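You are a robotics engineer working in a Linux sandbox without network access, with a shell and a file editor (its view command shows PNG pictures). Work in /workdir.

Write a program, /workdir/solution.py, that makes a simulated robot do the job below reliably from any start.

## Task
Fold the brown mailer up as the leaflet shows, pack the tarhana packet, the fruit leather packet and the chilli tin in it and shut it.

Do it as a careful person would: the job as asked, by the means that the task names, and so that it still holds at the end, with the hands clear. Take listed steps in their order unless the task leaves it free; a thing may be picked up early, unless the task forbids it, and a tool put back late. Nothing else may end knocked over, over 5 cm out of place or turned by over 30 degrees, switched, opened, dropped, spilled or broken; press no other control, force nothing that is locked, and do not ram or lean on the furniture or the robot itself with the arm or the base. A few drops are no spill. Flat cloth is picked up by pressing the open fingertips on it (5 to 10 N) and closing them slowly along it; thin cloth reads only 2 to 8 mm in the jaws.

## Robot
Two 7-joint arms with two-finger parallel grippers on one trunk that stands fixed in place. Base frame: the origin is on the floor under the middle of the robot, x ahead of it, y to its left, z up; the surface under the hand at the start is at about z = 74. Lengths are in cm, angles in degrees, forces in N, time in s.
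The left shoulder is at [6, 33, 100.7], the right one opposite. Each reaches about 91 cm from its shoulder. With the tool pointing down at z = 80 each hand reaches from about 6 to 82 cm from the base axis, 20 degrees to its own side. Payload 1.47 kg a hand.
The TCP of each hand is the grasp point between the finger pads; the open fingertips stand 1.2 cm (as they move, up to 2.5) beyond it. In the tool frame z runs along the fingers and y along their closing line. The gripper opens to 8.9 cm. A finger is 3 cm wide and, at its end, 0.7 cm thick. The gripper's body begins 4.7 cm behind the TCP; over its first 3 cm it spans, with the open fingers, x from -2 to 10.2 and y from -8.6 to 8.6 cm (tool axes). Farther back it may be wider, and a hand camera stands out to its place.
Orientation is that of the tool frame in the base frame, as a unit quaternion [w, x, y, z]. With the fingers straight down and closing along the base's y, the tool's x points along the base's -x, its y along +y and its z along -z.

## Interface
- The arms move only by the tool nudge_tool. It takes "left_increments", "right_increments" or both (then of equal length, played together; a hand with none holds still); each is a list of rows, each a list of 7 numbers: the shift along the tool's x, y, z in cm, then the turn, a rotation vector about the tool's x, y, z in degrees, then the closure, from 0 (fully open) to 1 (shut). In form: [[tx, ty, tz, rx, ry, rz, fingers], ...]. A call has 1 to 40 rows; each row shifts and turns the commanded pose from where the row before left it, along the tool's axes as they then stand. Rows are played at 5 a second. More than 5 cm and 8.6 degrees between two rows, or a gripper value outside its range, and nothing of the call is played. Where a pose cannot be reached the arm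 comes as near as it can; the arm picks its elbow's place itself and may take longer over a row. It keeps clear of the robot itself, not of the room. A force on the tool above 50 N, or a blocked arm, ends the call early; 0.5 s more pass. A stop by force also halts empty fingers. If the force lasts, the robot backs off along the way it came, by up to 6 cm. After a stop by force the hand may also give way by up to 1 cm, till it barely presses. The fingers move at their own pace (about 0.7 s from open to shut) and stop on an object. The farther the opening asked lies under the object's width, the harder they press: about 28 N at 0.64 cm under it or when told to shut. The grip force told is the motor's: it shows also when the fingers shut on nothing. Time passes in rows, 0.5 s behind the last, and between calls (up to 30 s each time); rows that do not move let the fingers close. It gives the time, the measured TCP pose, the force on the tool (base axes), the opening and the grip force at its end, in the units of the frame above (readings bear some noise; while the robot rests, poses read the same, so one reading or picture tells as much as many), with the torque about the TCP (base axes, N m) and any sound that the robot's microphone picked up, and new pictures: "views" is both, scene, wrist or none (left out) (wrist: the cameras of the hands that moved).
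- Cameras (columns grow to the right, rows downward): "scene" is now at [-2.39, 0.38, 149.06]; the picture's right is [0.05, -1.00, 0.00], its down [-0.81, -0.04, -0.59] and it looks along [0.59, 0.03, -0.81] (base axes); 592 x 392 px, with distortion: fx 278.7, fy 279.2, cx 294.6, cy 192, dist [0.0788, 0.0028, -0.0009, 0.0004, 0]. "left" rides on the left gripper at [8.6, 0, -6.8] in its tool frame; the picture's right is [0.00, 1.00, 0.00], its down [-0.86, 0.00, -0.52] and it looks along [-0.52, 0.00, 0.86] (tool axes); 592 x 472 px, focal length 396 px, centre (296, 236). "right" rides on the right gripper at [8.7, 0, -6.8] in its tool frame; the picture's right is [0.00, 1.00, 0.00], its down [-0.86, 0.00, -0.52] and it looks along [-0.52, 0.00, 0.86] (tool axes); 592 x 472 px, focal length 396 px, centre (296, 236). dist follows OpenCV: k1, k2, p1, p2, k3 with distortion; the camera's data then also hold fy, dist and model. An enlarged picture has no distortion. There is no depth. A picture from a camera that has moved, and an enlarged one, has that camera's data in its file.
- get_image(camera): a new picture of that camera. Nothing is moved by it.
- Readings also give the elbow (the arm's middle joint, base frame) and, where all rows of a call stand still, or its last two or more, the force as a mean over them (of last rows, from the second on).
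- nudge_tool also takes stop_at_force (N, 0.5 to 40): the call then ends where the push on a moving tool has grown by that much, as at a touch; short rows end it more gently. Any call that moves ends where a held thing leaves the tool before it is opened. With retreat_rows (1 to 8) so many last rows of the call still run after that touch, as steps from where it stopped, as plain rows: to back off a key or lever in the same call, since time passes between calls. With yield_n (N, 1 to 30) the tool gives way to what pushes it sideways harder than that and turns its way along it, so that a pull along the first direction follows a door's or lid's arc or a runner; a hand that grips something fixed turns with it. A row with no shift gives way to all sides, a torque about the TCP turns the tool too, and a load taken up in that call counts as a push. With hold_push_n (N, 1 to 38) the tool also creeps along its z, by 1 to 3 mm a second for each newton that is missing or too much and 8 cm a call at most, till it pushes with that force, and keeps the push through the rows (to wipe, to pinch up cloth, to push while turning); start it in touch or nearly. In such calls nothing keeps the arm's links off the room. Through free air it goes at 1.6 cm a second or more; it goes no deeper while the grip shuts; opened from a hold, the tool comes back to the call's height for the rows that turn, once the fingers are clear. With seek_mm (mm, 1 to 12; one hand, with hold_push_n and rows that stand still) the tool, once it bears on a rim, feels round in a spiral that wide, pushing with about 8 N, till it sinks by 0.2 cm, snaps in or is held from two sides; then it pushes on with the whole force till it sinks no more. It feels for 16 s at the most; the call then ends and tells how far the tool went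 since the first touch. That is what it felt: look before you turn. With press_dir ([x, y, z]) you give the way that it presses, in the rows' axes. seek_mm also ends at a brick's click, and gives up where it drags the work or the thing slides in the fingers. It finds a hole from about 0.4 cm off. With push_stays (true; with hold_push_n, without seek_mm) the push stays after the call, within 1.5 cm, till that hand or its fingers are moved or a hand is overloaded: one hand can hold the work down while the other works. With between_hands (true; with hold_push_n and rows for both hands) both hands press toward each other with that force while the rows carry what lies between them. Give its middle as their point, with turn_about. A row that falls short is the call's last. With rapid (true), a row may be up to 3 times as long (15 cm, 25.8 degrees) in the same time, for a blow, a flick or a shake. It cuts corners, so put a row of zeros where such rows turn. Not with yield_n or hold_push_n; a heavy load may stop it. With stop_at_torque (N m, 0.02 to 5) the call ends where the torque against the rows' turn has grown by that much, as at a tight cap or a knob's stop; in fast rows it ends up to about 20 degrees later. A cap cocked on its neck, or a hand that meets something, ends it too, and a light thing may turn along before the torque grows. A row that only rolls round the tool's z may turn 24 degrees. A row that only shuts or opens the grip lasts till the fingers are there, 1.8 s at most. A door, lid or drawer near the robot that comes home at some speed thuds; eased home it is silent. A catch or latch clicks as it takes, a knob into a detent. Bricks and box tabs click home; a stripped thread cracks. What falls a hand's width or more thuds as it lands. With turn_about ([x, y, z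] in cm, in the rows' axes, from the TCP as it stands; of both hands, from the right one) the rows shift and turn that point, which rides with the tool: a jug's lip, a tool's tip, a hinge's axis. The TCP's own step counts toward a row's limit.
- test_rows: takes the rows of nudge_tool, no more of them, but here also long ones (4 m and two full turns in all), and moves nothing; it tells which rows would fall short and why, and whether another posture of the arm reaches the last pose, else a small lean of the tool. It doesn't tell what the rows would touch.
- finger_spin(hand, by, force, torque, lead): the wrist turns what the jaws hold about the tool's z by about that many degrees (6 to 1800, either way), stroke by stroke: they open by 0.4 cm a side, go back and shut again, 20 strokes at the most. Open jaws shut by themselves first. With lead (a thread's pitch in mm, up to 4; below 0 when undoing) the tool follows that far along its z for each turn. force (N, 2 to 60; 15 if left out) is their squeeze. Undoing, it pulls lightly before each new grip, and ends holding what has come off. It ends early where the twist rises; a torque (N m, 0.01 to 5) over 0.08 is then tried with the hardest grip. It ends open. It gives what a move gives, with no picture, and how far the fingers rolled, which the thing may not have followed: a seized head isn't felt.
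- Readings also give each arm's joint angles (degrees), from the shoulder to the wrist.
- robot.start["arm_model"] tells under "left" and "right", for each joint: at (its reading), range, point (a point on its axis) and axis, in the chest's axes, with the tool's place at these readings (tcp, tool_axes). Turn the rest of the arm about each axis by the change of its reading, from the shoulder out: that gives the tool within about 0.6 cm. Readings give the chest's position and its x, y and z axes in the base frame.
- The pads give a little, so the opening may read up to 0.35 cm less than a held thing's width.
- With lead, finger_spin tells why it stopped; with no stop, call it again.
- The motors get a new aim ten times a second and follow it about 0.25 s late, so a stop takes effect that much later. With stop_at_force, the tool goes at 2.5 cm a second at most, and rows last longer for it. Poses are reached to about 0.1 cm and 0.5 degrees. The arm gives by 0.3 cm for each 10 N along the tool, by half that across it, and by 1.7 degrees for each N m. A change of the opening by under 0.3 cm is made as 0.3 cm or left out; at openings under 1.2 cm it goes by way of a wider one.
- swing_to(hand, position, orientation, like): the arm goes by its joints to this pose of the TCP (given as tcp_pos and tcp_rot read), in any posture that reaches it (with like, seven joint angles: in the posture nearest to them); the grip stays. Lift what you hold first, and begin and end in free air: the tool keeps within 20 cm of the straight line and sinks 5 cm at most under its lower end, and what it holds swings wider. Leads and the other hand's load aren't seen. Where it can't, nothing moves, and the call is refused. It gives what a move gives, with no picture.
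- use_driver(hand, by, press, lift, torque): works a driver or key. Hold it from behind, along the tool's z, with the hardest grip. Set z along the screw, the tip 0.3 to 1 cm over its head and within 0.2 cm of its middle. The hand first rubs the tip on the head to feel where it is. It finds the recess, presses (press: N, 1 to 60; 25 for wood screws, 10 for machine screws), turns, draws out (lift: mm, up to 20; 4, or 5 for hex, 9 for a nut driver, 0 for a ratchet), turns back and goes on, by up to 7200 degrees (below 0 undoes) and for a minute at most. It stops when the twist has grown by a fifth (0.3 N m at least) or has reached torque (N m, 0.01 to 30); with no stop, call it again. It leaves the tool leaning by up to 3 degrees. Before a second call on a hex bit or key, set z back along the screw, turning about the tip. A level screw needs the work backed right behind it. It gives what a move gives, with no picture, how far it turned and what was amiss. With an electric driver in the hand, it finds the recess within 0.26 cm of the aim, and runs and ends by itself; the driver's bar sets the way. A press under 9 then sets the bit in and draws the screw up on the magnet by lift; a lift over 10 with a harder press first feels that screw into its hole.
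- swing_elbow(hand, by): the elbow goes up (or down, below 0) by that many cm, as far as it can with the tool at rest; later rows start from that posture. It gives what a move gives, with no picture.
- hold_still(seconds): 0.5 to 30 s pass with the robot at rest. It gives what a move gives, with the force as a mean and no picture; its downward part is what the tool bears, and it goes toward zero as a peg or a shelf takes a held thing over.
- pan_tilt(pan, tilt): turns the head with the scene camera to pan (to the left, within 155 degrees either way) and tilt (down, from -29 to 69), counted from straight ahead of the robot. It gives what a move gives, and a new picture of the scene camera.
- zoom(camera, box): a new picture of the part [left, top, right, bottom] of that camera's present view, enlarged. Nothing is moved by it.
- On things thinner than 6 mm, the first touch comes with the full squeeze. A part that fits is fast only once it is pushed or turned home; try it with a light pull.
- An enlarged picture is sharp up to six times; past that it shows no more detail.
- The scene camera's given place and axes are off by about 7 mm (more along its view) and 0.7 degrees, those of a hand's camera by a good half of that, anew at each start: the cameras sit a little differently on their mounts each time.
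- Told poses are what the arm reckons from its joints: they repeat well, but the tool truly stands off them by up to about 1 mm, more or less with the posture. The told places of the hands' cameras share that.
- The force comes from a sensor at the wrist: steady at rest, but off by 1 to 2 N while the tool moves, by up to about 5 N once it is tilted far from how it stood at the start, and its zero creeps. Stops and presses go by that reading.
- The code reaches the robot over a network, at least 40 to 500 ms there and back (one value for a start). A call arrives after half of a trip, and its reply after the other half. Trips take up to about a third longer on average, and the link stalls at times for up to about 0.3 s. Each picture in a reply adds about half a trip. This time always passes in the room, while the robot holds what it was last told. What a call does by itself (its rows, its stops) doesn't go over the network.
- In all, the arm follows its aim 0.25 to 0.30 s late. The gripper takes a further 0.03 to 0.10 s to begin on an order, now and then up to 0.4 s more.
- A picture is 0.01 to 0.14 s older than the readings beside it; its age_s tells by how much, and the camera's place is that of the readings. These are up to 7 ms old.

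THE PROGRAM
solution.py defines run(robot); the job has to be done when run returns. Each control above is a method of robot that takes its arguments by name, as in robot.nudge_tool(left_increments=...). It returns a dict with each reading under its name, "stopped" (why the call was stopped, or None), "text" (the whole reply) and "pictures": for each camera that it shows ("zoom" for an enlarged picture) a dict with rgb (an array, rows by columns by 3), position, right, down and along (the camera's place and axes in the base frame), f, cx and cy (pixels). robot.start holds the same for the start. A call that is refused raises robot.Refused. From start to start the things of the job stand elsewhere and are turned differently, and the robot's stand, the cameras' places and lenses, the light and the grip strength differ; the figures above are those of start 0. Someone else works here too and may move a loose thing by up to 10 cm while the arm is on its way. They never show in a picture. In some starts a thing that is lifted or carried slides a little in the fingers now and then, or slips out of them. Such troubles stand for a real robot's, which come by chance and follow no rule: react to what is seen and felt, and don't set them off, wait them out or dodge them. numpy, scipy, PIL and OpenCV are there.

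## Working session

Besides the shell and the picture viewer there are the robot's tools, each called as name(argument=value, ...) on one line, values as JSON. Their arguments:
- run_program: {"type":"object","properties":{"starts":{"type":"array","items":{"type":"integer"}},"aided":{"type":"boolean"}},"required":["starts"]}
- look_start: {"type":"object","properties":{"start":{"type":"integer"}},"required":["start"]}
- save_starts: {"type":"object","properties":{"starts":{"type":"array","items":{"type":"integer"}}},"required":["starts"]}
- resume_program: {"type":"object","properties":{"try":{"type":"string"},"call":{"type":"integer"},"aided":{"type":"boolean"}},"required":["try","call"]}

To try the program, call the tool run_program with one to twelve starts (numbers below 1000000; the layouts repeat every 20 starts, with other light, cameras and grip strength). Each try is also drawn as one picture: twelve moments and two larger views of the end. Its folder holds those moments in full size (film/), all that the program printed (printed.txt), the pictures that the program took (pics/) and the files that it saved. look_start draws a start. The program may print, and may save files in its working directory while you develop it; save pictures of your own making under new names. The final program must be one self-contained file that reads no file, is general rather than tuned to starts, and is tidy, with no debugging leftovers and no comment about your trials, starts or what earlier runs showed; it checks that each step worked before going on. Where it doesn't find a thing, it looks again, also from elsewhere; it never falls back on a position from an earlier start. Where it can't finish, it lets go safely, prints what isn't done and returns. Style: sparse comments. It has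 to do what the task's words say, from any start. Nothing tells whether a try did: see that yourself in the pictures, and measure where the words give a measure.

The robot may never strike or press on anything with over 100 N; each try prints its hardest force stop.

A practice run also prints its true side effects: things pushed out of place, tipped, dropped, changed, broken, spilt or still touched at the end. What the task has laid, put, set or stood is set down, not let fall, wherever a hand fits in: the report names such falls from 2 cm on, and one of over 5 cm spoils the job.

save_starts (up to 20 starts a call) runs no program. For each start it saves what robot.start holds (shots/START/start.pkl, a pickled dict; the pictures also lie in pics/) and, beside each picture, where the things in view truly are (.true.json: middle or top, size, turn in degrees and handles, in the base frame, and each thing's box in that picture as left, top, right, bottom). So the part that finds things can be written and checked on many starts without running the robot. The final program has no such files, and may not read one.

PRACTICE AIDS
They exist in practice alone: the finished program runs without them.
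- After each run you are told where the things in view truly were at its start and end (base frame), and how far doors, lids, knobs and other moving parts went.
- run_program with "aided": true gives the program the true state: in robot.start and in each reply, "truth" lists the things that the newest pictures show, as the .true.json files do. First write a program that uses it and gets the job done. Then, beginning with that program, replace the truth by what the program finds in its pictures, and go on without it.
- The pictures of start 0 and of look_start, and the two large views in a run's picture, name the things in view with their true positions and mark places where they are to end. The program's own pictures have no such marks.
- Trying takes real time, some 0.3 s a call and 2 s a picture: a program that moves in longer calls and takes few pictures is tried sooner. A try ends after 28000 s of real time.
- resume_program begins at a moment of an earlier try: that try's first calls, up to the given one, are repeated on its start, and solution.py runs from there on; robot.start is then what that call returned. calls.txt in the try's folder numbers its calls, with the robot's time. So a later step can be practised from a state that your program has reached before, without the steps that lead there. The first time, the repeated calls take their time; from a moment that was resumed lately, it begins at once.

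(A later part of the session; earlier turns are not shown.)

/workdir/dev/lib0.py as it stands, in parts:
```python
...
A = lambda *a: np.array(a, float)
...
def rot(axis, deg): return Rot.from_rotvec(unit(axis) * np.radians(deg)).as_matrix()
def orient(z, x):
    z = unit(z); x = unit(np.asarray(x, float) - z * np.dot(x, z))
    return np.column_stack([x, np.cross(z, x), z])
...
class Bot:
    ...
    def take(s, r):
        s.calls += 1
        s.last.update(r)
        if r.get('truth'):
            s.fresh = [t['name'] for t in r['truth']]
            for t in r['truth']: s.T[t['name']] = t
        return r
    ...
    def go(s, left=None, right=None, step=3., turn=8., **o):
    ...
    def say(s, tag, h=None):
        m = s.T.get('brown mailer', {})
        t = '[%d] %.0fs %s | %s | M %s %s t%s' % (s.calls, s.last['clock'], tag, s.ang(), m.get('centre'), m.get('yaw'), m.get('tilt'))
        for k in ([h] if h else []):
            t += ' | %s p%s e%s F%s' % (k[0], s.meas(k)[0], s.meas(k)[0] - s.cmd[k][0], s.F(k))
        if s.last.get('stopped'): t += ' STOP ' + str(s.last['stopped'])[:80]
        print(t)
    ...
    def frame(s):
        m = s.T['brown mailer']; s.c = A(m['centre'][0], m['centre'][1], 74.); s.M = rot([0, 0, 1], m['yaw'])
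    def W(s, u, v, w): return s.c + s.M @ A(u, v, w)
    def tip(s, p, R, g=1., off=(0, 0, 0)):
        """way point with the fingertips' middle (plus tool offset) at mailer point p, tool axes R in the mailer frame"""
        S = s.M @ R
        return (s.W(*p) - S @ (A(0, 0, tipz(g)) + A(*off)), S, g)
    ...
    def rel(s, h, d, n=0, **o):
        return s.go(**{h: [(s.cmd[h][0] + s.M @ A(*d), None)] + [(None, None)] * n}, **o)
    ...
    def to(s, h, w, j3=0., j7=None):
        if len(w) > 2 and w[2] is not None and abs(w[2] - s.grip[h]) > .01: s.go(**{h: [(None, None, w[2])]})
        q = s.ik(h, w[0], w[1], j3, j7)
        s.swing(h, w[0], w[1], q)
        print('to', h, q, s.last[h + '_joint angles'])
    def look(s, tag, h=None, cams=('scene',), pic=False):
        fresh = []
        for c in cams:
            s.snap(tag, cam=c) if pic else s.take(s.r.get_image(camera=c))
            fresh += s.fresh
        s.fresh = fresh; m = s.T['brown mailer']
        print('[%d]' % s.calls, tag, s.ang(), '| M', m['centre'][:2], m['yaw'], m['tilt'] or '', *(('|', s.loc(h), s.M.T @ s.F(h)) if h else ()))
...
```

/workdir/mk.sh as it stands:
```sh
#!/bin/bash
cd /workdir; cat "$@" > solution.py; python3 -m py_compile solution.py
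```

run_program(starts=[17], aided=true)

```text
start 17: the program ran to its end; ended at 61 s after 49 calls; force stops 0; side effects: none; picture: runs/015_start17/film.png
truly, at the start (base frame, cm): brown mailer middle [48.2, -0.2, 74.1], turned -83.0 degrees; tarhana packet middle [72.9, 29.4, 75.4], turned 54.0 degrees; brown mailer inside top [48.6, -0.2, 74.3], turned -83.0 degrees; fruit leather packet middle [57.0, 27.2, 75.0], turned -46.0 degrees; chilli tin middle [43.9, -41.4, 75.5], turned -164.0 degrees; brown mailer right front ear middle [41.0, -12.9, 74.1], turned to -0.0 degrees (shut 90.0, open 0.0); brown mailer right inner wall middle [50.5, -18.3, 74.1], turned to 0.0 degrees (shut 90.0, open 0.0); brown mailer right wall top middle [50.1, -15.3, 74.1], turned to 0.0 degrees (shut 90.0, open 0.0); brown mailer right outer wall middle [49.7, -12.2, 74.1], turned to 0.0 degrees (shut 90.0, open 0.0); brown mailer left inner wall middle [45.9, 17.9, 74.1], turned to 0.0 degrees (shut 90.0, open 0.0); brown mailer left wall top middle [46.3, 14.9, 74.1], turned to 0.0 degrees (shut 90.0, open 0.0); brown mailer left outer wall middle [46.7, 11.8, 74.1], turned to 0.0 degrees (shut 90.0, open 0.0); brown mailer left front ear middle [38.0, 10.3, 74.1], turned to -0.0 degrees (shut 90.0, open 0.0); brown mailer front wall middle [39.4, -1.3, 74.1], turned to 0.0 degrees (shut 90.0, open 0.0); brown mailer left back ear middle [55.5, 12.5, 74.1], turned to 0.0 degrees (shut 90.0, open 0.0); brown mailer right back ear middle [58.4, -10.7, 74.1], turned to 0.0 degrees (shut 90.0, open 0.0)
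truly, at the end (base frame, cm): brown mailer middle [48.4, -2.3, 74.2], turned -83.0 degrees; tarhana packet middle [72.9, 29.4, 75.4], turned 54.0 degrees; brown mailer inside top [48.8, -2.2, 74.3], turned -83.0 degrees; fruit leather packet middle [57.0, 27.2, 75.0], turned -46.0 degrees; chilli tin middle [43.9, -41.4, 75.5], turned -164.0 degrees; brown mailer back wall middle [57.2, -1.2, 74.2], turned to -0.0 degrees (shut 90.0, open 0.0); brown mailer front wall middle [39.6, -3.4, 74.2], turned to 0.1 degrees (shut 90.0, open 0.0); brown mailer left outer wall middle [46.9, 9.7, 74.2], turned to 0.0 degrees (shut 90.0, open 0.0); brown mailer right outer wall middle [49.9, -14.3, 74.2], turned to 0.0 degrees (shut 90.0, open 0.0); brown mailer left back ear middle [55.6, 10.4, 74.2], turned to 0.0 degrees (shut 90.0, open 0.0); brown mailer right back ear middle [58.5, -12.8, 74.2], turned to 0.0 degrees (shut 90.0, open 0.0); brown mailer left wall top middle [46.5, 12.8, 74.2], turned to -0.0 degrees (shut 90.0, open 0.0); brown mailer right wall top middle [50.3, -17.4, 74.2], turned to -0.0 degrees (shut 90.0, open 0.0); brown mailer lid middle [65.9, -0.1, 74.1], turned to 0.0 degrees (shut 90.0, open 0.0); brown mailer left front ear middle [38.2, 8.2, 74.2], turned to 0.0 degrees (shut 90.0, open 0.0); brown mailer right front ear middle [41.1, -15.0, 74.2], turned to 0.0 degrees (shut 90.0, open 0.0)
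truly, parts that move: brown mailer right front ear turns from 90 (shut) to 0 (open) degrees: -0 at the start, -0 to -0 on the way, 0 at the end; brown mailer right inner wall turns from 90 (shut) to 0 (open) degrees: 0 at the start, 0 to 0 on the way, 0 at the end; brown mailer right wall top turns from 90 (shut) to 0 (open) degrees: 0 at the start, 0 to 0 on the way, -0 at the end; brown mailer right outer wall turns from 90 (shut) to 0 (open) degrees: 0 at the start, 0 to 0 on the way, 0 at the end; brown mailer left inner wall turns from 90 (shut) to 0 (open) degrees: 0 at the start, 0 to 0 on the way, 0 at the end; brown mailer left wall top turns from 90 (shut) to 0 (open) degrees: 0 at the start, 0 to 0 on the way, -0 at the end; brown mailer left outer wall turns from 90 (shut) to 0 (open) degrees: 0 at the start, 0 to 0 on the way, 0 at the end; brown mailer left front ear turns from 90 (shut) to 0 (open) degrees: -0 at the start, -0 to -0 on the way, 0 at the end
to left [ 31.5    7.6    0.   120.75   0.    51.64 128.5 ] [31.3, 7.6, 0.2, 120.7, -0.2, 51.8, 128.5]
vert 0.3 asked (-3, 0) 0 got [-1.3 -0.1] 0.0 [-2.3  1.2  5.7] [1.7 0.5 4.1]
vert 0.8 asked (3, 0) 0 got [ 2.4 -0.2] 0.0 [-4.   4.2 14.5] [-5.3 -0.4 12.1]
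vert slow 0.3 asked (-3, 0) 0 got [-1.8  0. ] 0.0 [-1.7  0.5  4.9] [1.6 0.5 4.8]
vert turn 0.4 asked (0, 0) -20 got [0.1 0.4] -1.0 [-2.7  2.7  7.7] [-0.2 -1.1  5.9]
shut 0.3 asked (3, 0) 0 got [ 1.9 -0.1] 0.0 [-2.3  1.9  5.8] [-2.9 -0.3  6.2]
tilt 0.3 asked (-3, 0) 0 got [-1.3  0. ] 1.0 [-1.7  1.3  5.8] [1.6 0.2 3.4]
vert side 0.3 asked (0, -3) 0 got [ 0.2 -2. ] 0.0 [-1.8  1.3  5.9] [0.  2.5 6.3]
vert turn 0.4 asked (0, 0) 20 got [ 0.  -0.1] 0.0 [-2.6  2.6  7.5] [0.9 0.2 5.8]
```

```bash
cd /workdir
cat >> dev/lib0.py <<'EOF'
    def touch(s, h, p, R, g=1., off=(0, 0, 0), f=2.5):
        s.go(**{h: [s.tip((p[0], p[1], p[2] + 1), R, g, off)]})
        s.go(**{h: [s.tip((p[0], p[1], p[2] - .6), R, g, off)]}, step=.3, stop_at_force=f)
    def pull(s, c, yaw):
        R = orient([0, 0, -1], [0, -1, 0]); U = {'left': -18.3, 'right': 18.3}
        s.go(**{h: [s.tip((u, 9, 6), R, 1)] for h, u in U.items()})
        for h, u in U.items(): s.touch(h, (u, 9, 0), R)
        c0, y0 = s.c.copy(), s.T['brown mailer']['yaw']; c = A(*c, 74); W = {h: [] for h in U}
        for t in np.linspace(0, 1, 12):
            s.c = c0 + t * (c - c0); s.M = rot([0, 0, 1], y0 + t * (yaw - y0))
            for h, u in U.items(): W[h].append(s.tip((u, 7.35, .02), R))
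        s.go(**W, step=.8)
        s.go(**{h: [s.tip((u, 8, .5), R, 1), s.tip((u, 8, 12), R, 1)] for h, u in U.items()})
        s.look('pulled'); s.frame()
EOF
cat > dev/e6.py <<'EOF'
def run(robot):
    b = Bot(robot); b.frame()
    b.pull((39,0),-90)
    if abs(b.c[0]-39)>.6: return
    Rh = orient([.4,0,-1],[-1,0,0])
    al=20; Rs=orient([0,np.sin(np.radians(al)),-np.cos(np.radians(al))],[1,0,0])
    b.to('left',b.tip((-12,0,14),Rh,0))
    b.to('right',b.tip((14,-10,14),Rs,1))
    b.touch('left',(-4.5,0,.3),Rh,.15)
    b.rel('left',(0,0,-1.2),2); b.say('hold','left')
    at=lambda a,r=4.5:b.tip((4.5,-6.15-r*np.cos(np.radians(a)),.15+r*np.sin(np.radians(a))),Rs,1,(0,-.45,0))
    b.go(right=[b.tip((4.5,-14,2),Rs),b.tip((4.5,-13,-2),Rs),at(-28,4.8)],step=1.5)
    cur=-25; C=('right','left')
    for a in (10,40,70,90,120,150):
        b.go(right=[at(x) for x in np.arange(cur,a+.1,5)]+[(None,None)]*3,step=.5); b.look('hold%d'%a,'right',C[:1],True)
        if b.last['stopped']: return
        cur=max(-25,a-80)
        b.go(right=[at(x) for x in np.arange(a,cur-.1,-5)]); b.look('free',None,C[:1])
        if a>=90: b.take(robot.hold_still(seconds=10)); b.look('10s',None,C[:1])
        if a>=90: b.take(robot.hold_still(seconds=30)); b.look('40s','left',C[:1])
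EOF
./mk.sh dev/lib0.py dev/e6.py
```

```text
(no output)
```

run_program(starts=[17], aided=true)

```text
start 17: the program ran to its end; ended at 215 s after 51 calls; force stops 0; side effects: pc box is still touched; picture: runs/016_start17/film.png
truly, at the start (base frame, cm): brown mailer middle [48.2, -0.2, 74.1], turned -83.0 degrees; tarhana packet middle [72.9, 29.4, 75.4], turned 54.0 degrees; brown mailer inside top [48.6, -0.2, 74.3], turned -83.0 degrees; fruit leather packet middle [57.0, 27.2, 75.0], turned -46.0 degrees; chilli tin middle [43.9, -41.4, 75.5], turned -164.0 degrees; brown mailer right front ear middle [41.0, -12.9, 74.1], turned to -0.0 degrees (shut 90.0, open 0.0); brown mailer right inner wall middle [50.5, -18.3, 74.1], turned to 0.0 degrees (shut 90.0, open 0.0); brown mailer right wall top middle [50.1, -15.3, 74.1], turned to 0.0 degrees (shut 90.0, open 0.0); brown mailer right outer wall middle [49.7, -12.2, 74.1], turned to 0.0 degrees (shut 90.0, open 0.0); brown mailer left inner wall middle [45.9, 17.9, 74.1], turned to 0.0 degrees (shut 90.0, open 0.0); brown mailer left wall top middle [46.3, 14.9, 74.1], turned to 0.0 degrees (shut 90.0, open 0.0); brown mailer left outer wall middle [46.7, 11.8, 74.1], turned to 0.0 degrees (shut 90.0, open 0.0); brown mailer left front ear middle [38.0, 10.3, 74.1], turned to -0.0 degrees (shut 90.0, open 0.0); brown mailer front wall middle [39.4, -1.3, 74.1], turned to 0.0 degrees (shut 90.0, open 0.0); brown mailer left back ear middle [55.5, 12.5, 74.1], turned to 0.0 degrees (shut 90.0, open 0.0); brown mailer right back ear middle [58.4, -10.7, 74.1], turned to 0.0 degrees (shut 90.0, open 0.0)
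truly, at the end (base frame, cm): brown mailer middle [40.2, -0.1, 74.1], turned -87.0 degrees; tarhana packet middle [72.9, 29.4, 75.4], turned 54.0 degrees; brown mailer inside top [40.6, -0.1, 74.3], turned -87.0 degrees; fruit leather packet middle [57.0, 27.2, 75.0], turned -46.0 degrees; chilli tin middle [43.9, -41.4, 75.5], turned -164.0 degrees; brown mailer left outer wall middle [39.5, 11.9, 74.2], turned to 0.8 degrees (shut 90.0, open 0.0); brown mailer front wall middle [31.4, -0.6, 74.1], turned to -0.0 degrees (shut 90.0, open 0.0); brown mailer right front ear middle [32.1, -12.3, 74.2], turned to 0.3 degrees (shut 90.0, open 0.0); brown mailer left wall top middle [39.4, 15.0, 74.2], turned to -0.0 degrees (shut 90.0, open 0.0); brown mailer back wall middle [49.1, 0.4, 74.1], turned to 0.0 degrees (shut 90.0, open 0.0); brown mailer left front ear middle [30.8, 11.1, 74.2], turned to 0.3 degrees (shut 90.0, open 0.0); brown mailer left back ear middle [48.3, 12.0, 74.2], turned to 0.8 degrees (shut 90.0, open 0.0); brown mailer left inner wall middle [39.2, 18.0, 74.3], turned to 0.0 degrees (shut 90.0, open 0.0); brown mailer right outer wall middle [40.9, -12.2, 74.2], turned to 0.0 degrees (shut 90.0, open 0.0); brown mailer right wall top middle [41.1, -15.3, 74.2], turned to -0.0 degrees (shut 90.0, open 0.0); brown mailer right inner wall middle [41.3, -18.3, 74.1], turned to 0.0 degrees (shut 90.0, open 0.0)
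truly, parts that move: brown mailer right front ear turns from 90 (shut) to 0 (open) degrees: -0 at the start, -0 to 0.3 on the way, 0.3 at the end; brown mailer right inner wall turns from 90 (shut) to 0 (open) degrees: 0 at the start, 0 to 0 on the way, 0 at the end; brown mailer right wall top turns from 90 (shut) to 0 (open) degrees: 0 at the start, 0 to 0 on the way, -0 at the end; brown mailer right outer wall turns from 90 (shut) to 0 (open) degrees: 0 at the start, 0 to 0.1 on the way, 0 at the end; brown mailer left inner wall turns from 90 (shut) to 0 (open) degrees: 0 at the start, 0 to 0 on the way, 0 at the end; brown mailer left wall top turns from 90 (shut) to 0 (open) degrees: 0 at the start, 0 to 0 on the way, -0 at the end; brown mailer left outer wall turns from 90 (shut) to 0 (open) degrees: 0 at the start, 0 to 0.8 on the way, 0.8 at the end; brown mailer left front ear turns from 90 (shut) to 0 (open) degrees: -0 at the start, -0 to 0.4 on the way, 0.3 at the end
[8] pulled  | M [39.1, -0.3] -90.0 
to left [ 24.38 -13.8    0.   148.23  31.34  40.58  91.19] [23.3, -13.7, 0.9, 148.1, 31.8, 40.8, 90.8]
to right [ 48.52 -44.12   0.   168.79 -21.69  43.87 152.75] [45.4, -44.2, 3.5, 168.9, -18.3, 43.3, 150.2]
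[14] 34s hold |  | M [39.1, -0.3, 74.1] -90.0 t0 | l p[39.22  4.78 76.21] e[ 0.1  -0.09  0.99] F[-4.4  2.9 24.8]
[17] hold10 F=21 | M [40.0, -0.2] -87.0  | [  4.58 -11.1    0.64] [-0.  -3.4 -3.9]
[19] free F=4 | M [40.2, -0.1] -87.0 
[21] hold40 F=7 | M [40.2, -0.1] -87.0  | [  4.54 -10.06   2.91] [0.  0.4 0.2]
[23] free F=-15 B=1 lbe=1 lo=1 | M [40.2, -0.1] -87.0 1
[25] hold70 lbe=1 lo=1 | M [40.2, -0.1] -87.0  | [ 4.54 -8.14  4.25] [ 0.   0.2 -0.1]
[27] free lbe=1 lo=1 | M [40.2, -0.1] -87.0 
[29] hold90 lbe=1 lo=1 | M [40.2, -0.1] -87.0  | [ 4.53 -6.58  4.5 ] [ 0.1 -0.   0.1]
[31] free lbe=1 lo=1 | M [40.2, -0.1] -87.0 
[33] 10s lbe=1 lo=1 | M [40.2, -0.1] -87.0 
[35] 40s lbe=1 lo=1 | M [40.2, -0.1] -87.0  | [-4.43  0.5   0.6 ] [-1.4  1.1 18.1]
[37] hold120 lbe=1 lo=1 | M [40.2, -0.1] -87.0  | [ 4.51 -4.37  3.92] [0.2 0.3 0. ]
[39] free lbe=1 lo=1 | M [40.2, -0.1] -87.0 
[41] 10s lbe=1 lo=1 | M [40.2, -0.1] -87.0 
[43] 40s lbe=1 lo=1 | M [40.2, -0.1] -87.0  | [-4.42  0.49  0.6 ] [-1.1  1.1 17.9]
[45] hold150 lbe=1 lo=1 | M [40.2, -0.1] -87.0  | [ 4.57 -2.74  2.19] [ 0.7 -0.   0.3]
[47] free lbe=1 lo=1 | M [40.2, -0.1] -87.0 
[49] 10s lbe=1 lo=1 | M [40.2, -0.1] -87.0 
[51] 40s lbe=1 lo=1 | M [40.2, -0.1] -87.0  | [-4.41  0.48  0.59] [-0.9  1.3 17.6]
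```

```bash
cd /workdir; cat > dev/e6.py <<'EOF'
def run(robot):
    b = Bot(robot); b.frame()
    b.pull((38,0),-90)
    if abs(b.c[0]-38)>.6: return
    Rh = orient([.4,0,-1],[-1,0,0])
    al=28; Rs=orient([0,np.sin(np.radians(al)),-np.cos(np.radians(al))],[1,0,0]); g=.4; o=8.9*(1-g)/2
    b.to('left',b.tip((-12,0,14),Rh,0))
    b.to('right',b.tip((14,-7,14),Rs,g))
    b.touch('left',(-5,0,.3),Rh,.15)
    b.rel('left',(0,0,-1.2),2); b.say('hold','left')
    def at(a):
        t=np.radians(a); e=A(0,-np.cos(t),np.sin(t)); n=A(0,-np.sin(t),-np.cos(t)); H=A(4.5,-6.15,.15)
        if a<90-al: return b.tip(H+5.45*e+.15*n,Rs,g,(0,o,-np.interp(a,[0,20,90-al],[2,2,1])))
        return b.tip(H+4.45*e+.15*n,Rs,g,(0,o,0))
    b.go(right=[b.tip((4.5,-12.2,3),Rs,g,(0,o,-2))],step=2); b.go(right=[b.tip((4.5,-12.2,0),Rs,g,(0,o,-2)),at(-2)],step=1); b.say('in','right')
    cur=0; C=('right','left')
    for a in (20,45,70,90,120,150):
        b.go(right=[at(x) for x in np.arange(cur,a+.1,5)]+[(None,None)]*3,step=.5); b.look('hold%d'%a,'right',C[:1],True)
        if b.last['stopped'] or b.T['brown mailer front wall']['now']<a-15: return
        cur=max(0,a-80)
        b.go(right=[at(x) for x in np.arange(a,cur-.1,-5)]); b.look('free',None,C[:1])
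        if a>=90: b.take(robot.hold_still(seconds=10)); b.look('10s',None,C[:1])
        if a>=90: b.take(robot.hold_still(seconds=30)); b.look('40s',None,C[:1])
EOF
./mk.sh dev/lib0.py dev/e6.py
```

```text
(no output)
```

run_program(starts=[17], aided=true)

```text
start 17: the program ran to its end; ended at 42 s after 19 calls; force stops 0; side effects: pc box is still touched; picture: runs/017_start17/film.png
truly, at the start (base frame, cm): brown mailer middle [48.2, -0.2, 74.1], turned -83.0 degrees; tarhana packet middle [72.9, 29.4, 75.4], turned 54.0 degrees; brown mailer inside top [48.6, -0.2, 74.3], turned -83.0 degrees; fruit leather packet middle [57.0, 27.2, 75.0], turned -46.0 degrees; chilli tin middle [43.9, -41.4, 75.5], turned -164.0 degrees; brown mailer right front ear middle [41.0, -12.9, 74.1], turned to -0.0 degrees (shut 90.0, open 0.0); brown mailer right inner wall middle [50.5, -18.3, 74.1], turned to 0.0 degrees (shut 90.0, open 0.0); brown mailer right wall top middle [50.1, -15.3, 74.1], turned to 0.0 degrees (shut 90.0, open 0.0); brown mailer right outer wall middle [49.7, -12.2, 74.1], turned to 0.0 degrees (shut 90.0, open 0.0); brown mailer left inner wall middle [45.9, 17.9, 74.1], turned to 0.0 degrees (shut 90.0, open 0.0); brown mailer left wall top middle [46.3, 14.9, 74.1], turned to 0.0 degrees (shut 90.0, open 0.0); brown mailer left outer wall middle [46.7, 11.8, 74.1], turned to 0.0 degrees (shut 90.0, open 0.0); brown mailer left front ear middle [38.0, 10.3, 74.1], turned to -0.0 degrees (shut 90.0, open 0.0); brown mailer front wall middle [39.4, -1.3, 74.1], turned to 0.0 degrees (shut 90.0, open 0.0); brown mailer left back ear middle [55.5, 12.5, 74.1], turned to 0.0 degrees (shut 90.0, open 0.0); brown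 mailer right back ear middle [58.4, -10.7, 74.1], turned to 0.0 degrees (shut 90.0, open 0.0)
truly, at the end (base frame, cm): brown mailer middle [38.1, -0.4, 74.1], turned -90.0 degrees; tarhana packet middle [72.9, 29.4, 75.4], turned 54.0 degrees; brown mailer inside top [38.5, -0.4, 74.3], turned -90.0 degrees; fruit leather packet middle [63.3, 23.2, 75.0], turned -47.0 degrees; chilli tin middle [43.9, -41.4, 75.5], turned -164.0 degrees; brown mailer front wall middle [29.3, -0.4, 73.7], turned to -9.3 degrees (shut 90.0, open 0.0); brown mailer left outer wall middle [38.1, 11.7, 74.2], turned to 0.0 degrees (shut 90.0, open 0.0); brown mailer right front ear middle [29.4, -12.1, 73.7], turned to 0.0 degrees (shut 90.0, open 0.0); brown mailer left wall top middle [38.1, 14.8, 74.2], turned to -0.0 degrees (shut 90.0, open 0.0); brown mailer back wall middle [47.1, -0.4, 74.1], turned to -0.0 degrees (shut 90.0, open 0.0); brown mailer left back ear middle [46.9, 11.3, 74.2], turned to 0.0 degrees (shut 90.0, open 0.0); brown mailer left front ear middle [29.4, 11.3, 73.7], turned to 0.0 degrees (shut 90.0, open 0.0); brown mailer right outer wall middle [38.1, -12.5, 74.2], turned to 0.0 degrees (shut 90.0, open 0.0); brown mailer left inner wall middle [38.1, 17.8, 74.2], turned to 0.0 degrees (shut 90.0, open 0.0); brown mailer right wall top middle [38.1, -15.6, 74.2], turned to -0.0 degrees (shut 90.0, open 0.0); brown mailer right inner wall middle [38.1, -18.7, 74.2], turned to 0.0 degrees (shut 90.0, open 0.0)
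truly, parts that move: brown mailer right front ear turns from 90 (shut) to 0 (open) degrees: -0 at the start, -0 to -0 on the way, 0 at the end; brown mailer right inner wall turns from 90 (shut) to 0 (open) degrees: 0 at the start, 0 to 0 on the way, 0 at the end; brown mailer right wall top turns from 90 (shut) to 0 (open) degrees: 0 at the start, 0 to 0 on the way, -0 at the end; brown mailer right outer wall turns from 90 (shut) to 0 (open) degrees: 0 at the start, 0 to 0 on the way, 0 at the end; brown mailer left inner wall turns from 90 (shut) to 0 (open) degrees: 0 at the start, 0 to 0 on the way, 0 at the end; brown mailer left wall top turns from 90 (shut) to 0 (open) degrees: 0 at the start, 0 to 0 on the way, -0 at the end; brown mailer left outer wall turns from 90 (shut) to 0 (open) degrees: 0 at the start, 0 to 0 on the way, 0 at the end; brown mailer left front ear turns from 90 (shut) to 0 (open) degrees: -0 at the start, -0 to -0 on the way, 0 at the end
[8] pulled  | M [38.1, -0.4] -90.0 
to left [ 25.23 -15.59   0.   149.96  31.29  40.31  92.05] [21.4, -15.6, 3.7, 149.9, 32.9, 40.8, 90.7]
to right [ 47.36 -43.48   0.   171.37 -34.55  37.51 162.45] [44.7, -43.7, 2.9, 171.6, -31.5, 36.5, 160.0]
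[15] 36s hold |  | M [38.1, -0.4, 74.1] -90.0 t0 | l p[38.25  5.2  76.23] e[ 0.15 -0.09  1.  ] F[-4.7  2.4 26.1]
[17] 39s in | F=-25 | M [38.1, -0.4, 74.1] -90.0 t0 | r p[28.58 -4.84 75.25] e[-0.19  0.06  0.01] F[-2.4 -0.2  4.2]
[19] hold20 F=-9 | M [38.1, -0.4] -90.0  | [ 4.52 -8.1   1.3 ] [ 0.1  0.4 -0.1]
```

```bash
cd /workdir && ls && cat dev/lib0.py && cat dev/e6.py && cat mk.sh sheet.py
```

```text
__pycache__
dev
geo.py
mk.sh
pics
rect.py
runs
sheet.py
shots
solution.py
start0
top.py
v
import json
import numpy as np
import cv2
from PIL import Image
from scipy.spatial.transform import Rotation as Rot
np.set_printoptions(precision=2, suppress=True, linewidth=200)
A = lambda *a: np.array(a, float)
def unit(v):
    v = np.asarray(v, float); return v / np.linalg.norm(v)
def qmat(q): return Rot.from_quat([q[1], q[2], q[3], q[0]]).as_matrix()
def mquat(R):
    x, y, z, w = Rot.from_matrix(R).as_quat(); return [w, x, y, z]
def rot(axis, deg): return Rot.from_rotvec(unit(axis) * np.radians(deg)).as_matrix()
def orient(z, x):
    z = unit(z); x = unit(np.asarray(x, float) - z * np.dot(x, z))
    return np.column_stack([x, np.cross(z, x), z])
def down(yaw):
    a = np.radians(yaw); return orient([0, 0, -1], [np.cos(a), np.sin(a), 0])
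def tipz(grip):
    w = 8.9 * (1 - grip)
    y = w / 2 - 0.89
    return np.sqrt(5.5 ** 2 - y * y) - 3.0
SH = {'front wall':'F','back wall':'B','lid':'lid','tuck flap':'tuck','left front ear':'lfe','right front ear':'rfe','left back ear':'lbe','right back ear':'rbe',
      'left outer wall':'lo','left wall top':'lt','left inner wall':'li','right outer wall':'ro','right wall top':'rt','right inner wall':'ri','left lid wing':'lw','right lid wing':'rw'}
class Bot:
    def __init__(s, robot):
        s.r = robot; s.last = dict(robot.start); s.cmd = {}; s.grip = {}; s.T = {}; s.n = 0; s.calls = 0
        for h in ('left', 'right'):
            s.sync(h); s.grip[h] = float(np.clip(1 - s.last[h + '_opening'] / 8.88, 0, 1))
            if s.grip[h] > .97: s.grip[h] = 1.
        s.take(robot.start); s.calls = 0
    def take(s, r):
        s.calls += 1
        s.last.update(r)
        if r.get('truth'):
            s.fresh = [t['name'] for t in r['truth']]
            for t in r['truth']: s.T[t['name']] = t
        return r
    def meas(s, h): return np.array(s.last[h + '_tcp_pos']), qmat(s.last[h + '_tcp_rot'])
    def sync(s, h): s.cmd[h] = s.meas(h)
    def F(s, h): return np.array(s.last[h + '_ft_force'])
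    def dense(s, h, way, step, turn):
        p, R = s.cmd[h]; g = s.grip[h]; out = []
        for w in way:
            q = p if w[0] is None else np.asarray(w[0], float); S = R if w[1] is None else w[1]
            k = g if len(w) < 3 or w[2] is None else w[2]
            rv = Rot.from_matrix(R.T @ S).as_rotvec()
            n = max(1, int(np.ceil(max(np.linalg.norm(q - p) / step, np.degrees(np.linalg.norm(rv)) / turn) - 1e-6)))
            for i in range(1, n + 1):
                out.append((p + (q - p) * i / n, R @ Rot.from_rotvec(rv * i / n).as_matrix(), g + (k - g) * i / n))
            p, R, g = q, S, k
        return out
    def go(s, left=None, right=None, step=3., turn=8., **o):
        P = {h: s.dense(h, w, step, turn) for h, w in (('left', left), ('right', right)) if w is not None}
        n = max(len(v) for v in P.values())
        for v in P.values(): v += [v[-1]] * (n - len(v))
        for i in range(0, n, 40):
            kw = {}
            for h, v in P.items():
                p, R = s.cmd[h]; rows = []
                for q, S, g in v[i:i + 40]:
                    rows.append([float(x) for x in (*(R.T @ (q - p)), *np.degrees(Rot.from_matrix(R.T @ S).as_rotvec()), np.clip(g, 0, 1))])
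                    p, R = q, S
                kw[h + '_increments'] = rows; s.cmd[h] = (p, R); s.grip[h] = g
            r = s.take(s.r.nudge_tool(**kw, **o))
            if r['stopped'] or 'hold_push_n' in o or 'yield_n' in o:
                for h in P: s.sync(h)
            if r['stopped']: break
        return r
    def swing(s, h, p, R, like=None):
        kw = {} if like is None else {'like': list(like)}
        r = s.take(s.r.swing_to(hand=h, position=[float(x) for x in p], orientation=[float(x) for x in mquat(R)], **kw)); s.sync(h); return r
    def ang(s):
        return ' '.join('%s=%.0f' % (k, s.T['brown mailer ' + n]['now']) + ('' if 'brown mailer ' + n in s.fresh else '?') for n, k in SH.items() if 'brown mailer ' + n in s.T and abs(s.T['brown mailer ' + n]['now']) > .5)
    def say(s, tag, h=None):
        m = s.T.get('brown mailer', {})
        t = '[%d] %.0fs %s | %s | M %s %s t%s' % (s.calls, s.last['clock'], tag, s.ang(), m.get('centre'), m.get('yaw'), m.get('tilt'))
        for k in ([h] if h else []):
            t += ' | %s p%s e%s F%s' % (k[0], s.meas(k)[0], s.meas(k)[0] - s.cmd[k][0], s.F(k))
        if s.last.get('stopped'): t += ' STOP ' + str(s.last['stopped'])[:80]
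        print(t)
    def snap(s, name, at=None, half=60, cam='scene'):
        if at is None: r = s.take(s.r.get_image(camera=cam)); im = r['pictures'][cam]['rgb']
        else:
            c = s.r.start['pictures'].get('scene') if not hasattr(s, 'scam') else s.scam
            if c is None: c = s.take(s.r.get_image(camera='scene'))['pictures']['scene']
            s.scam = c
            d = np.asarray(at) - c['position']; z = d @ c['along']
            x, y = c['cx'] + c['f'] * (d @ c['right']) / z, c['cy'] + c['f'] * (d @ c['down']) / z
            r = s.take(s.r.zoom(camera='scene', box=[int(max(0, x - half)), int(max(0, y - half * .66)), int(min(592, x + half)), int(min(392, y + half * .66))])); im = r['pictures']['zoom']['rgb']
        s.n += 1
        Image.fromarray(im).save('s%02d_%s.png' % (s.n, name)); return r
    def frame(s):
        m = s.T['brown mailer']; s.c = A(m['centre'][0], m['centre'][1], 74.); s.M = rot([0, 0, 1], m['yaw'])
    def W(s, u, v, w): return s.c + s.M @ A(u, v, w)
    def tip(s, p, R, g=1., off=(0, 0, 0)):
        """way point with the fingertips' middle (plus tool offset) at mailer point p, tool axes R in the mailer frame"""
        S = s.M @ R
        return (s.W(*p) - S @ (A(0, 0, tipz(g)) + A(*off)), S, g)
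    def still(s, h, n=3): return s.go(**{h: [(None, None)] * n})
    def loc(s, h):
        p, R = s.meas(h); return s.M.T @ (p + R[:, 2] * tipz(s.grip[h]) - s.c)
    def fine(s, h, w, tol=.03, n=4, **o):
        s.go(**{h: [w]}, **o)
        for i in range(n):
            e = w[0] - s.meas(h)[0]
            if np.abs(e).max() < tol: break
            s.go(**{h: [(s.cmd[h][0] + e, None)]})
    def rel(s, h, d, n=0, **o):
        return s.go(**{h: [(s.cmd[h][0] + s.M @ A(*d), None)] + [(None, None)] * n}, **o)
    def fk(s, h, q, frames=False):
        m = s.r.start['arm_model'][h]; R = np.eye(3); t = np.zeros(3); pts = []; axs = []
        for qi, q0, p, a in zip(q, m['at'], m['point'], m['axis']):
            p = np.array(p); a = unit(a); pts.append(R @ p + t); axs.append(R @ a)
            S = cv2.Rodrigues(a * np.radians(qi - q0))[0]; t = R @ (p - S @ p) + t; R = R @ S
        c = np.array(s.r.start['chest position'])
        return R @ np.array(m['tcp']) + t + c, R @ np.array(m['tool_axes']).T, np.array(pts) + c, np.array(axs)
    def ik(s, h, p, R, j3=0., j7=None):
        m = s.r.start['arm_model'][h]; lo, hi = np.array(m['range']).T; best = None
        for a7 in ((-120, 0, 120) if j7 is None else (j7,)):
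            for a5 in (0, 60, -60):
                q = A(30, 10, j3, 115, a5, 60, a7)
                for it in range(60):
                    t, S, P, X = s.fk(h, q)
                    e = np.r_[(p - t) / 20, Rot.from_matrix(R @ S.T).as_rotvec()]
                    J = np.vstack([np.cross(X, t - P).T / 20, X.T]); J[:, 2] = 0
                    d = J.T @ np.linalg.solve(J @ J.T + 1e-3 * np.eye(6), e)
                    q = np.clip(q + np.degrees(d) * min(1, .5 / (np.abs(d).max() + 1e-9)), lo + 2, hi - 2)
                    if np.abs(e).max() < 1e-3: break
                c = 1e4 * np.abs(e).max() + (abs(q[6]) / 175) ** 4 * 3 + (abs(q[4]) / 120) ** 2 + (q[5] < 0)
                if best is None or c < best[0]: best = (c, q, np.abs(e).max())
        return best[1] if best[2] < 2e-3 else None
    def to(s, h, w, j3=0., j7=None):
        if len(w) > 2 and w[2] is not None and abs(w[2] - s.grip[h]) > .01: s.go(**{h: [(None, None, w[2])]})
        q = s.ik(h, w[0], w[1], j3, j7)
        s.swing(h, w[0], w[1], q)
        print('to', h, q, s.last[h + '_joint angles'])
    def look(s, tag, h=None, cams=('scene',), pic=False):
        fresh = []
        for c in cams:
            s.snap(tag, cam=c) if pic else s.take(s.r.get_image(camera=c))
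            fresh += s.fresh
        s.fresh = fresh; m = s.T['brown mailer']
        print('[%d]' % s.calls, tag, s.ang(), '| M', m['centre'][:2], m['yaw'], m['tilt'] or '', *(('|', s.loc(h), s.M.T @ s.F(h)) if h else ()))
    def drag(s, h, c, yaw, R, at=(0, 0), g=0., press=.5):
        s.go(**{h: [s.tip((*at, 2), R, g)]})
        s.go(**{h: [s.tip((*at, -.5), R, g)]}, step=.5, stop_at_force=3)
        s.rel(h, (0, 0, -press), 1)
        p, S = s.cmd[h]; c = A(*c, 74); Q = rot([0, 0, 1], yaw) @ s.M.T
        s.go(**{h: [(c + Q @ (p - s.c), Q @ S)]}, step=1.5, turn=5)
        s.rel(h, (0, 0, 3)); s.look('dragged'); s.frame()
    def touch(s, h, p, R, g=1., off=(0, 0, 0), f=2.5):
        s.go(**{h: [s.tip((p[0], p[1], p[2] + 1), R, g, off)]})
        s.go(**{h: [s.tip((p[0], p[1], p[2] - .6), R, g, off)]}, step=.3, stop_at_force=f)
    def pull(s, c, yaw):
        R = orient([0, 0, -1], [0, -1, 0]); U = {'left': -18.3, 'right': 18.3}
        s.go(**{h: [s.tip((u, 9, 6), R, 1)] for h, u in U.items()})
        for h, u in U.items(): s.touch(h, (u, 9, 0), R)
        c0, y0 = s.c.copy(), s.T['brown mailer']['yaw']; c = A(*c, 74); W = {h: [] for h in U}
        for t in np.linspace(0, 1, 12):
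            s.c = c0 + t * (c - c0); s.M = rot([0, 0, 1], y0 + t * (yaw - y0))
            for h, u in U.items(): W[h].append(s.tip((u, 7.35, .02), R))
        s.go(**W, step=.8)
        s.go(**{h: [s.tip((u, 8, .5), R, 1), s.tip((u, 8, 12), R, 1)] for h, u in U.items()})
        s.look('pulled'); s.frame()
def run(robot):
    b = Bot(robot); b.frame()
    b.pull((38,0),-90)
    if abs(b.c[0]-38)>.6: return
    Rh = orient([.4,0,-1],[-1,0,0])
    al=28; Rs=orient([0,np.sin(np.radians(al)),-np.cos(np.radians(al))],[1,0,0]); g=.4; o=8.9*(1-g)/2
    b.to('left',b.tip((-12,0,14),Rh,0))
    b.to('right',b.tip((14,-7,14),Rs,g))
    b.touch('left',(-5,0,.3),Rh,.15)
    b.rel('left',(0,0,-1.2),2); b.say('hold','left')
    def at(a):
        t=np.radians(a); e=A(0,-np.cos(t),np.sin(t)); n=A(0,-np.sin(t),-np.cos(t)); H=A(4.5,-6.15,.15)
        if a<90-al: return b.tip(H+5.45*e+.15*n,Rs,g,(0,o,-np.interp(a,[0,20,90-al],[2,2,1])))
        return b.tip(H+4.45*e+.15*n,Rs,g,(0,o,0))
    b.go(right=[b.tip((4.5,-12.2,3),Rs,g,(0,o,-2))],step=2); b.go(right=[b.tip((4.5,-12.2,0),Rs,g,(0,o,-2)),at(-2)],step=1); b.say('in','right')
    cur=0; C=('right','left')
    for a in (20,45,70,90,120,150):
        b.go(right=[at(x) for x in np.arange(cur,a+.1,5)]+[(None,None)]*3,step=.5); b.look('hold%d'%a,'right',C[:1],True)
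        if b.last['stopped'] or b.T['brown mailer front wall']['now']<a-15: return
        cur=max(0,a-80)
        b.go(right=[at(x) for x in np.arange(a,cur-.1,-5)]); b.look('free',None,C[:1])
        if a>=90: b.take(robot.hold_still(seconds=10)); b.look('10s',None,C[:1])
        if a>=90: b.take(robot.hold_still(seconds=30)); b.look('40s',None,C[:1])
#!/bin/bash
cd /workdir; cat "$@" > solution.py; python3 -m py_compile solution.py
import sys,glob,os
from PIL import Image, ImageDraw
d=sys.argv[1]
if d=='last': d=sorted(glob.glob('/workdir/runs/*'),key=lambda p:(int(os.path.basename(p).split('_')[0]),p))[-1]
elif not os.path.isdir(d): d=glob.glob('/workdir/runs/'+d+'*')[0]
pat=sys.argv[2] if len(sys.argv)>2 else 's*.png'
cols=int(sys.argv[3]) if len(sys.argv)>3 else 3
sc=float(sys.argv[4]) if len(sys.argv)>4 else .75
fs=[f for p in pat.split(',') for f in sorted(glob.glob(d+'/'+p))]
ims=[Image.open(f).convert('RGB') for f in fs]
w=int(max(i.size[0] for i in ims)*sc); h=int(max(i.size[1] for i in ims)*sc)
W=Image.new('RGB',(w*cols,h*((len(ims)+cols-1)//cols)))
for k,(f,i) in enumerate(zip(fs,ims)):
    i=i.resize((int(i.size[0]*sc),int(i.size[1]*sc)),Image.LANCZOS); ImageDraw.Draw(i).text((3,3),os.path.basename(f)[:-4],fill=(255,255,0))
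    W.paste(i,((k%cols)*w,(k//cols)*h))
W.save('/workdir/v/a.png'); print(d,len(fs),W.size)
```

View /workdir/start0/pics/000_scene.png

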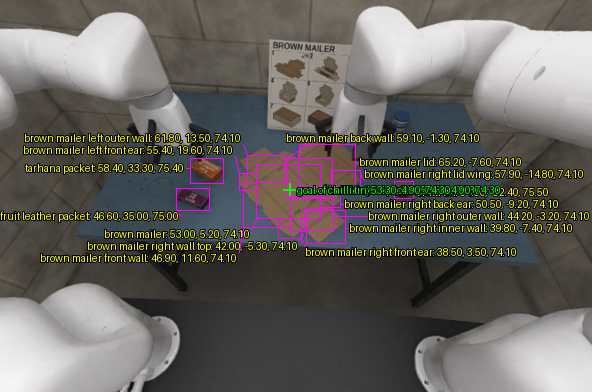

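```bash
cd /workdir && ls v runs runs/002* | head -80; cat shots/17/*.true.json 2>/dev/null | head -c 100; ls shots/17 shots/17/pics
```

```text
runs:
002_start17
003_start17
004_start17
005_start17
006_start17
007_start17
008_start17
009_start17
010_start17
011_start17
012_start17
013_start17
014_start17
015_start17
016_start17
017_start17

runs/002_start17:
blank.png
calls.txt
film
film.png
leaf.png
leaf1.png
leaf2.png
pics
printed.txt
solution.py

v:
a.png
scenes0.png
scenes1.png
shots/17:
pics
start.pkl

shots/17/pics:
000_left.json
000_left.png
000_left.true.json
000_right.json
000_right.png
000_right.true.json
000_scene.json
000_scene.png
000_scene.true.json
```

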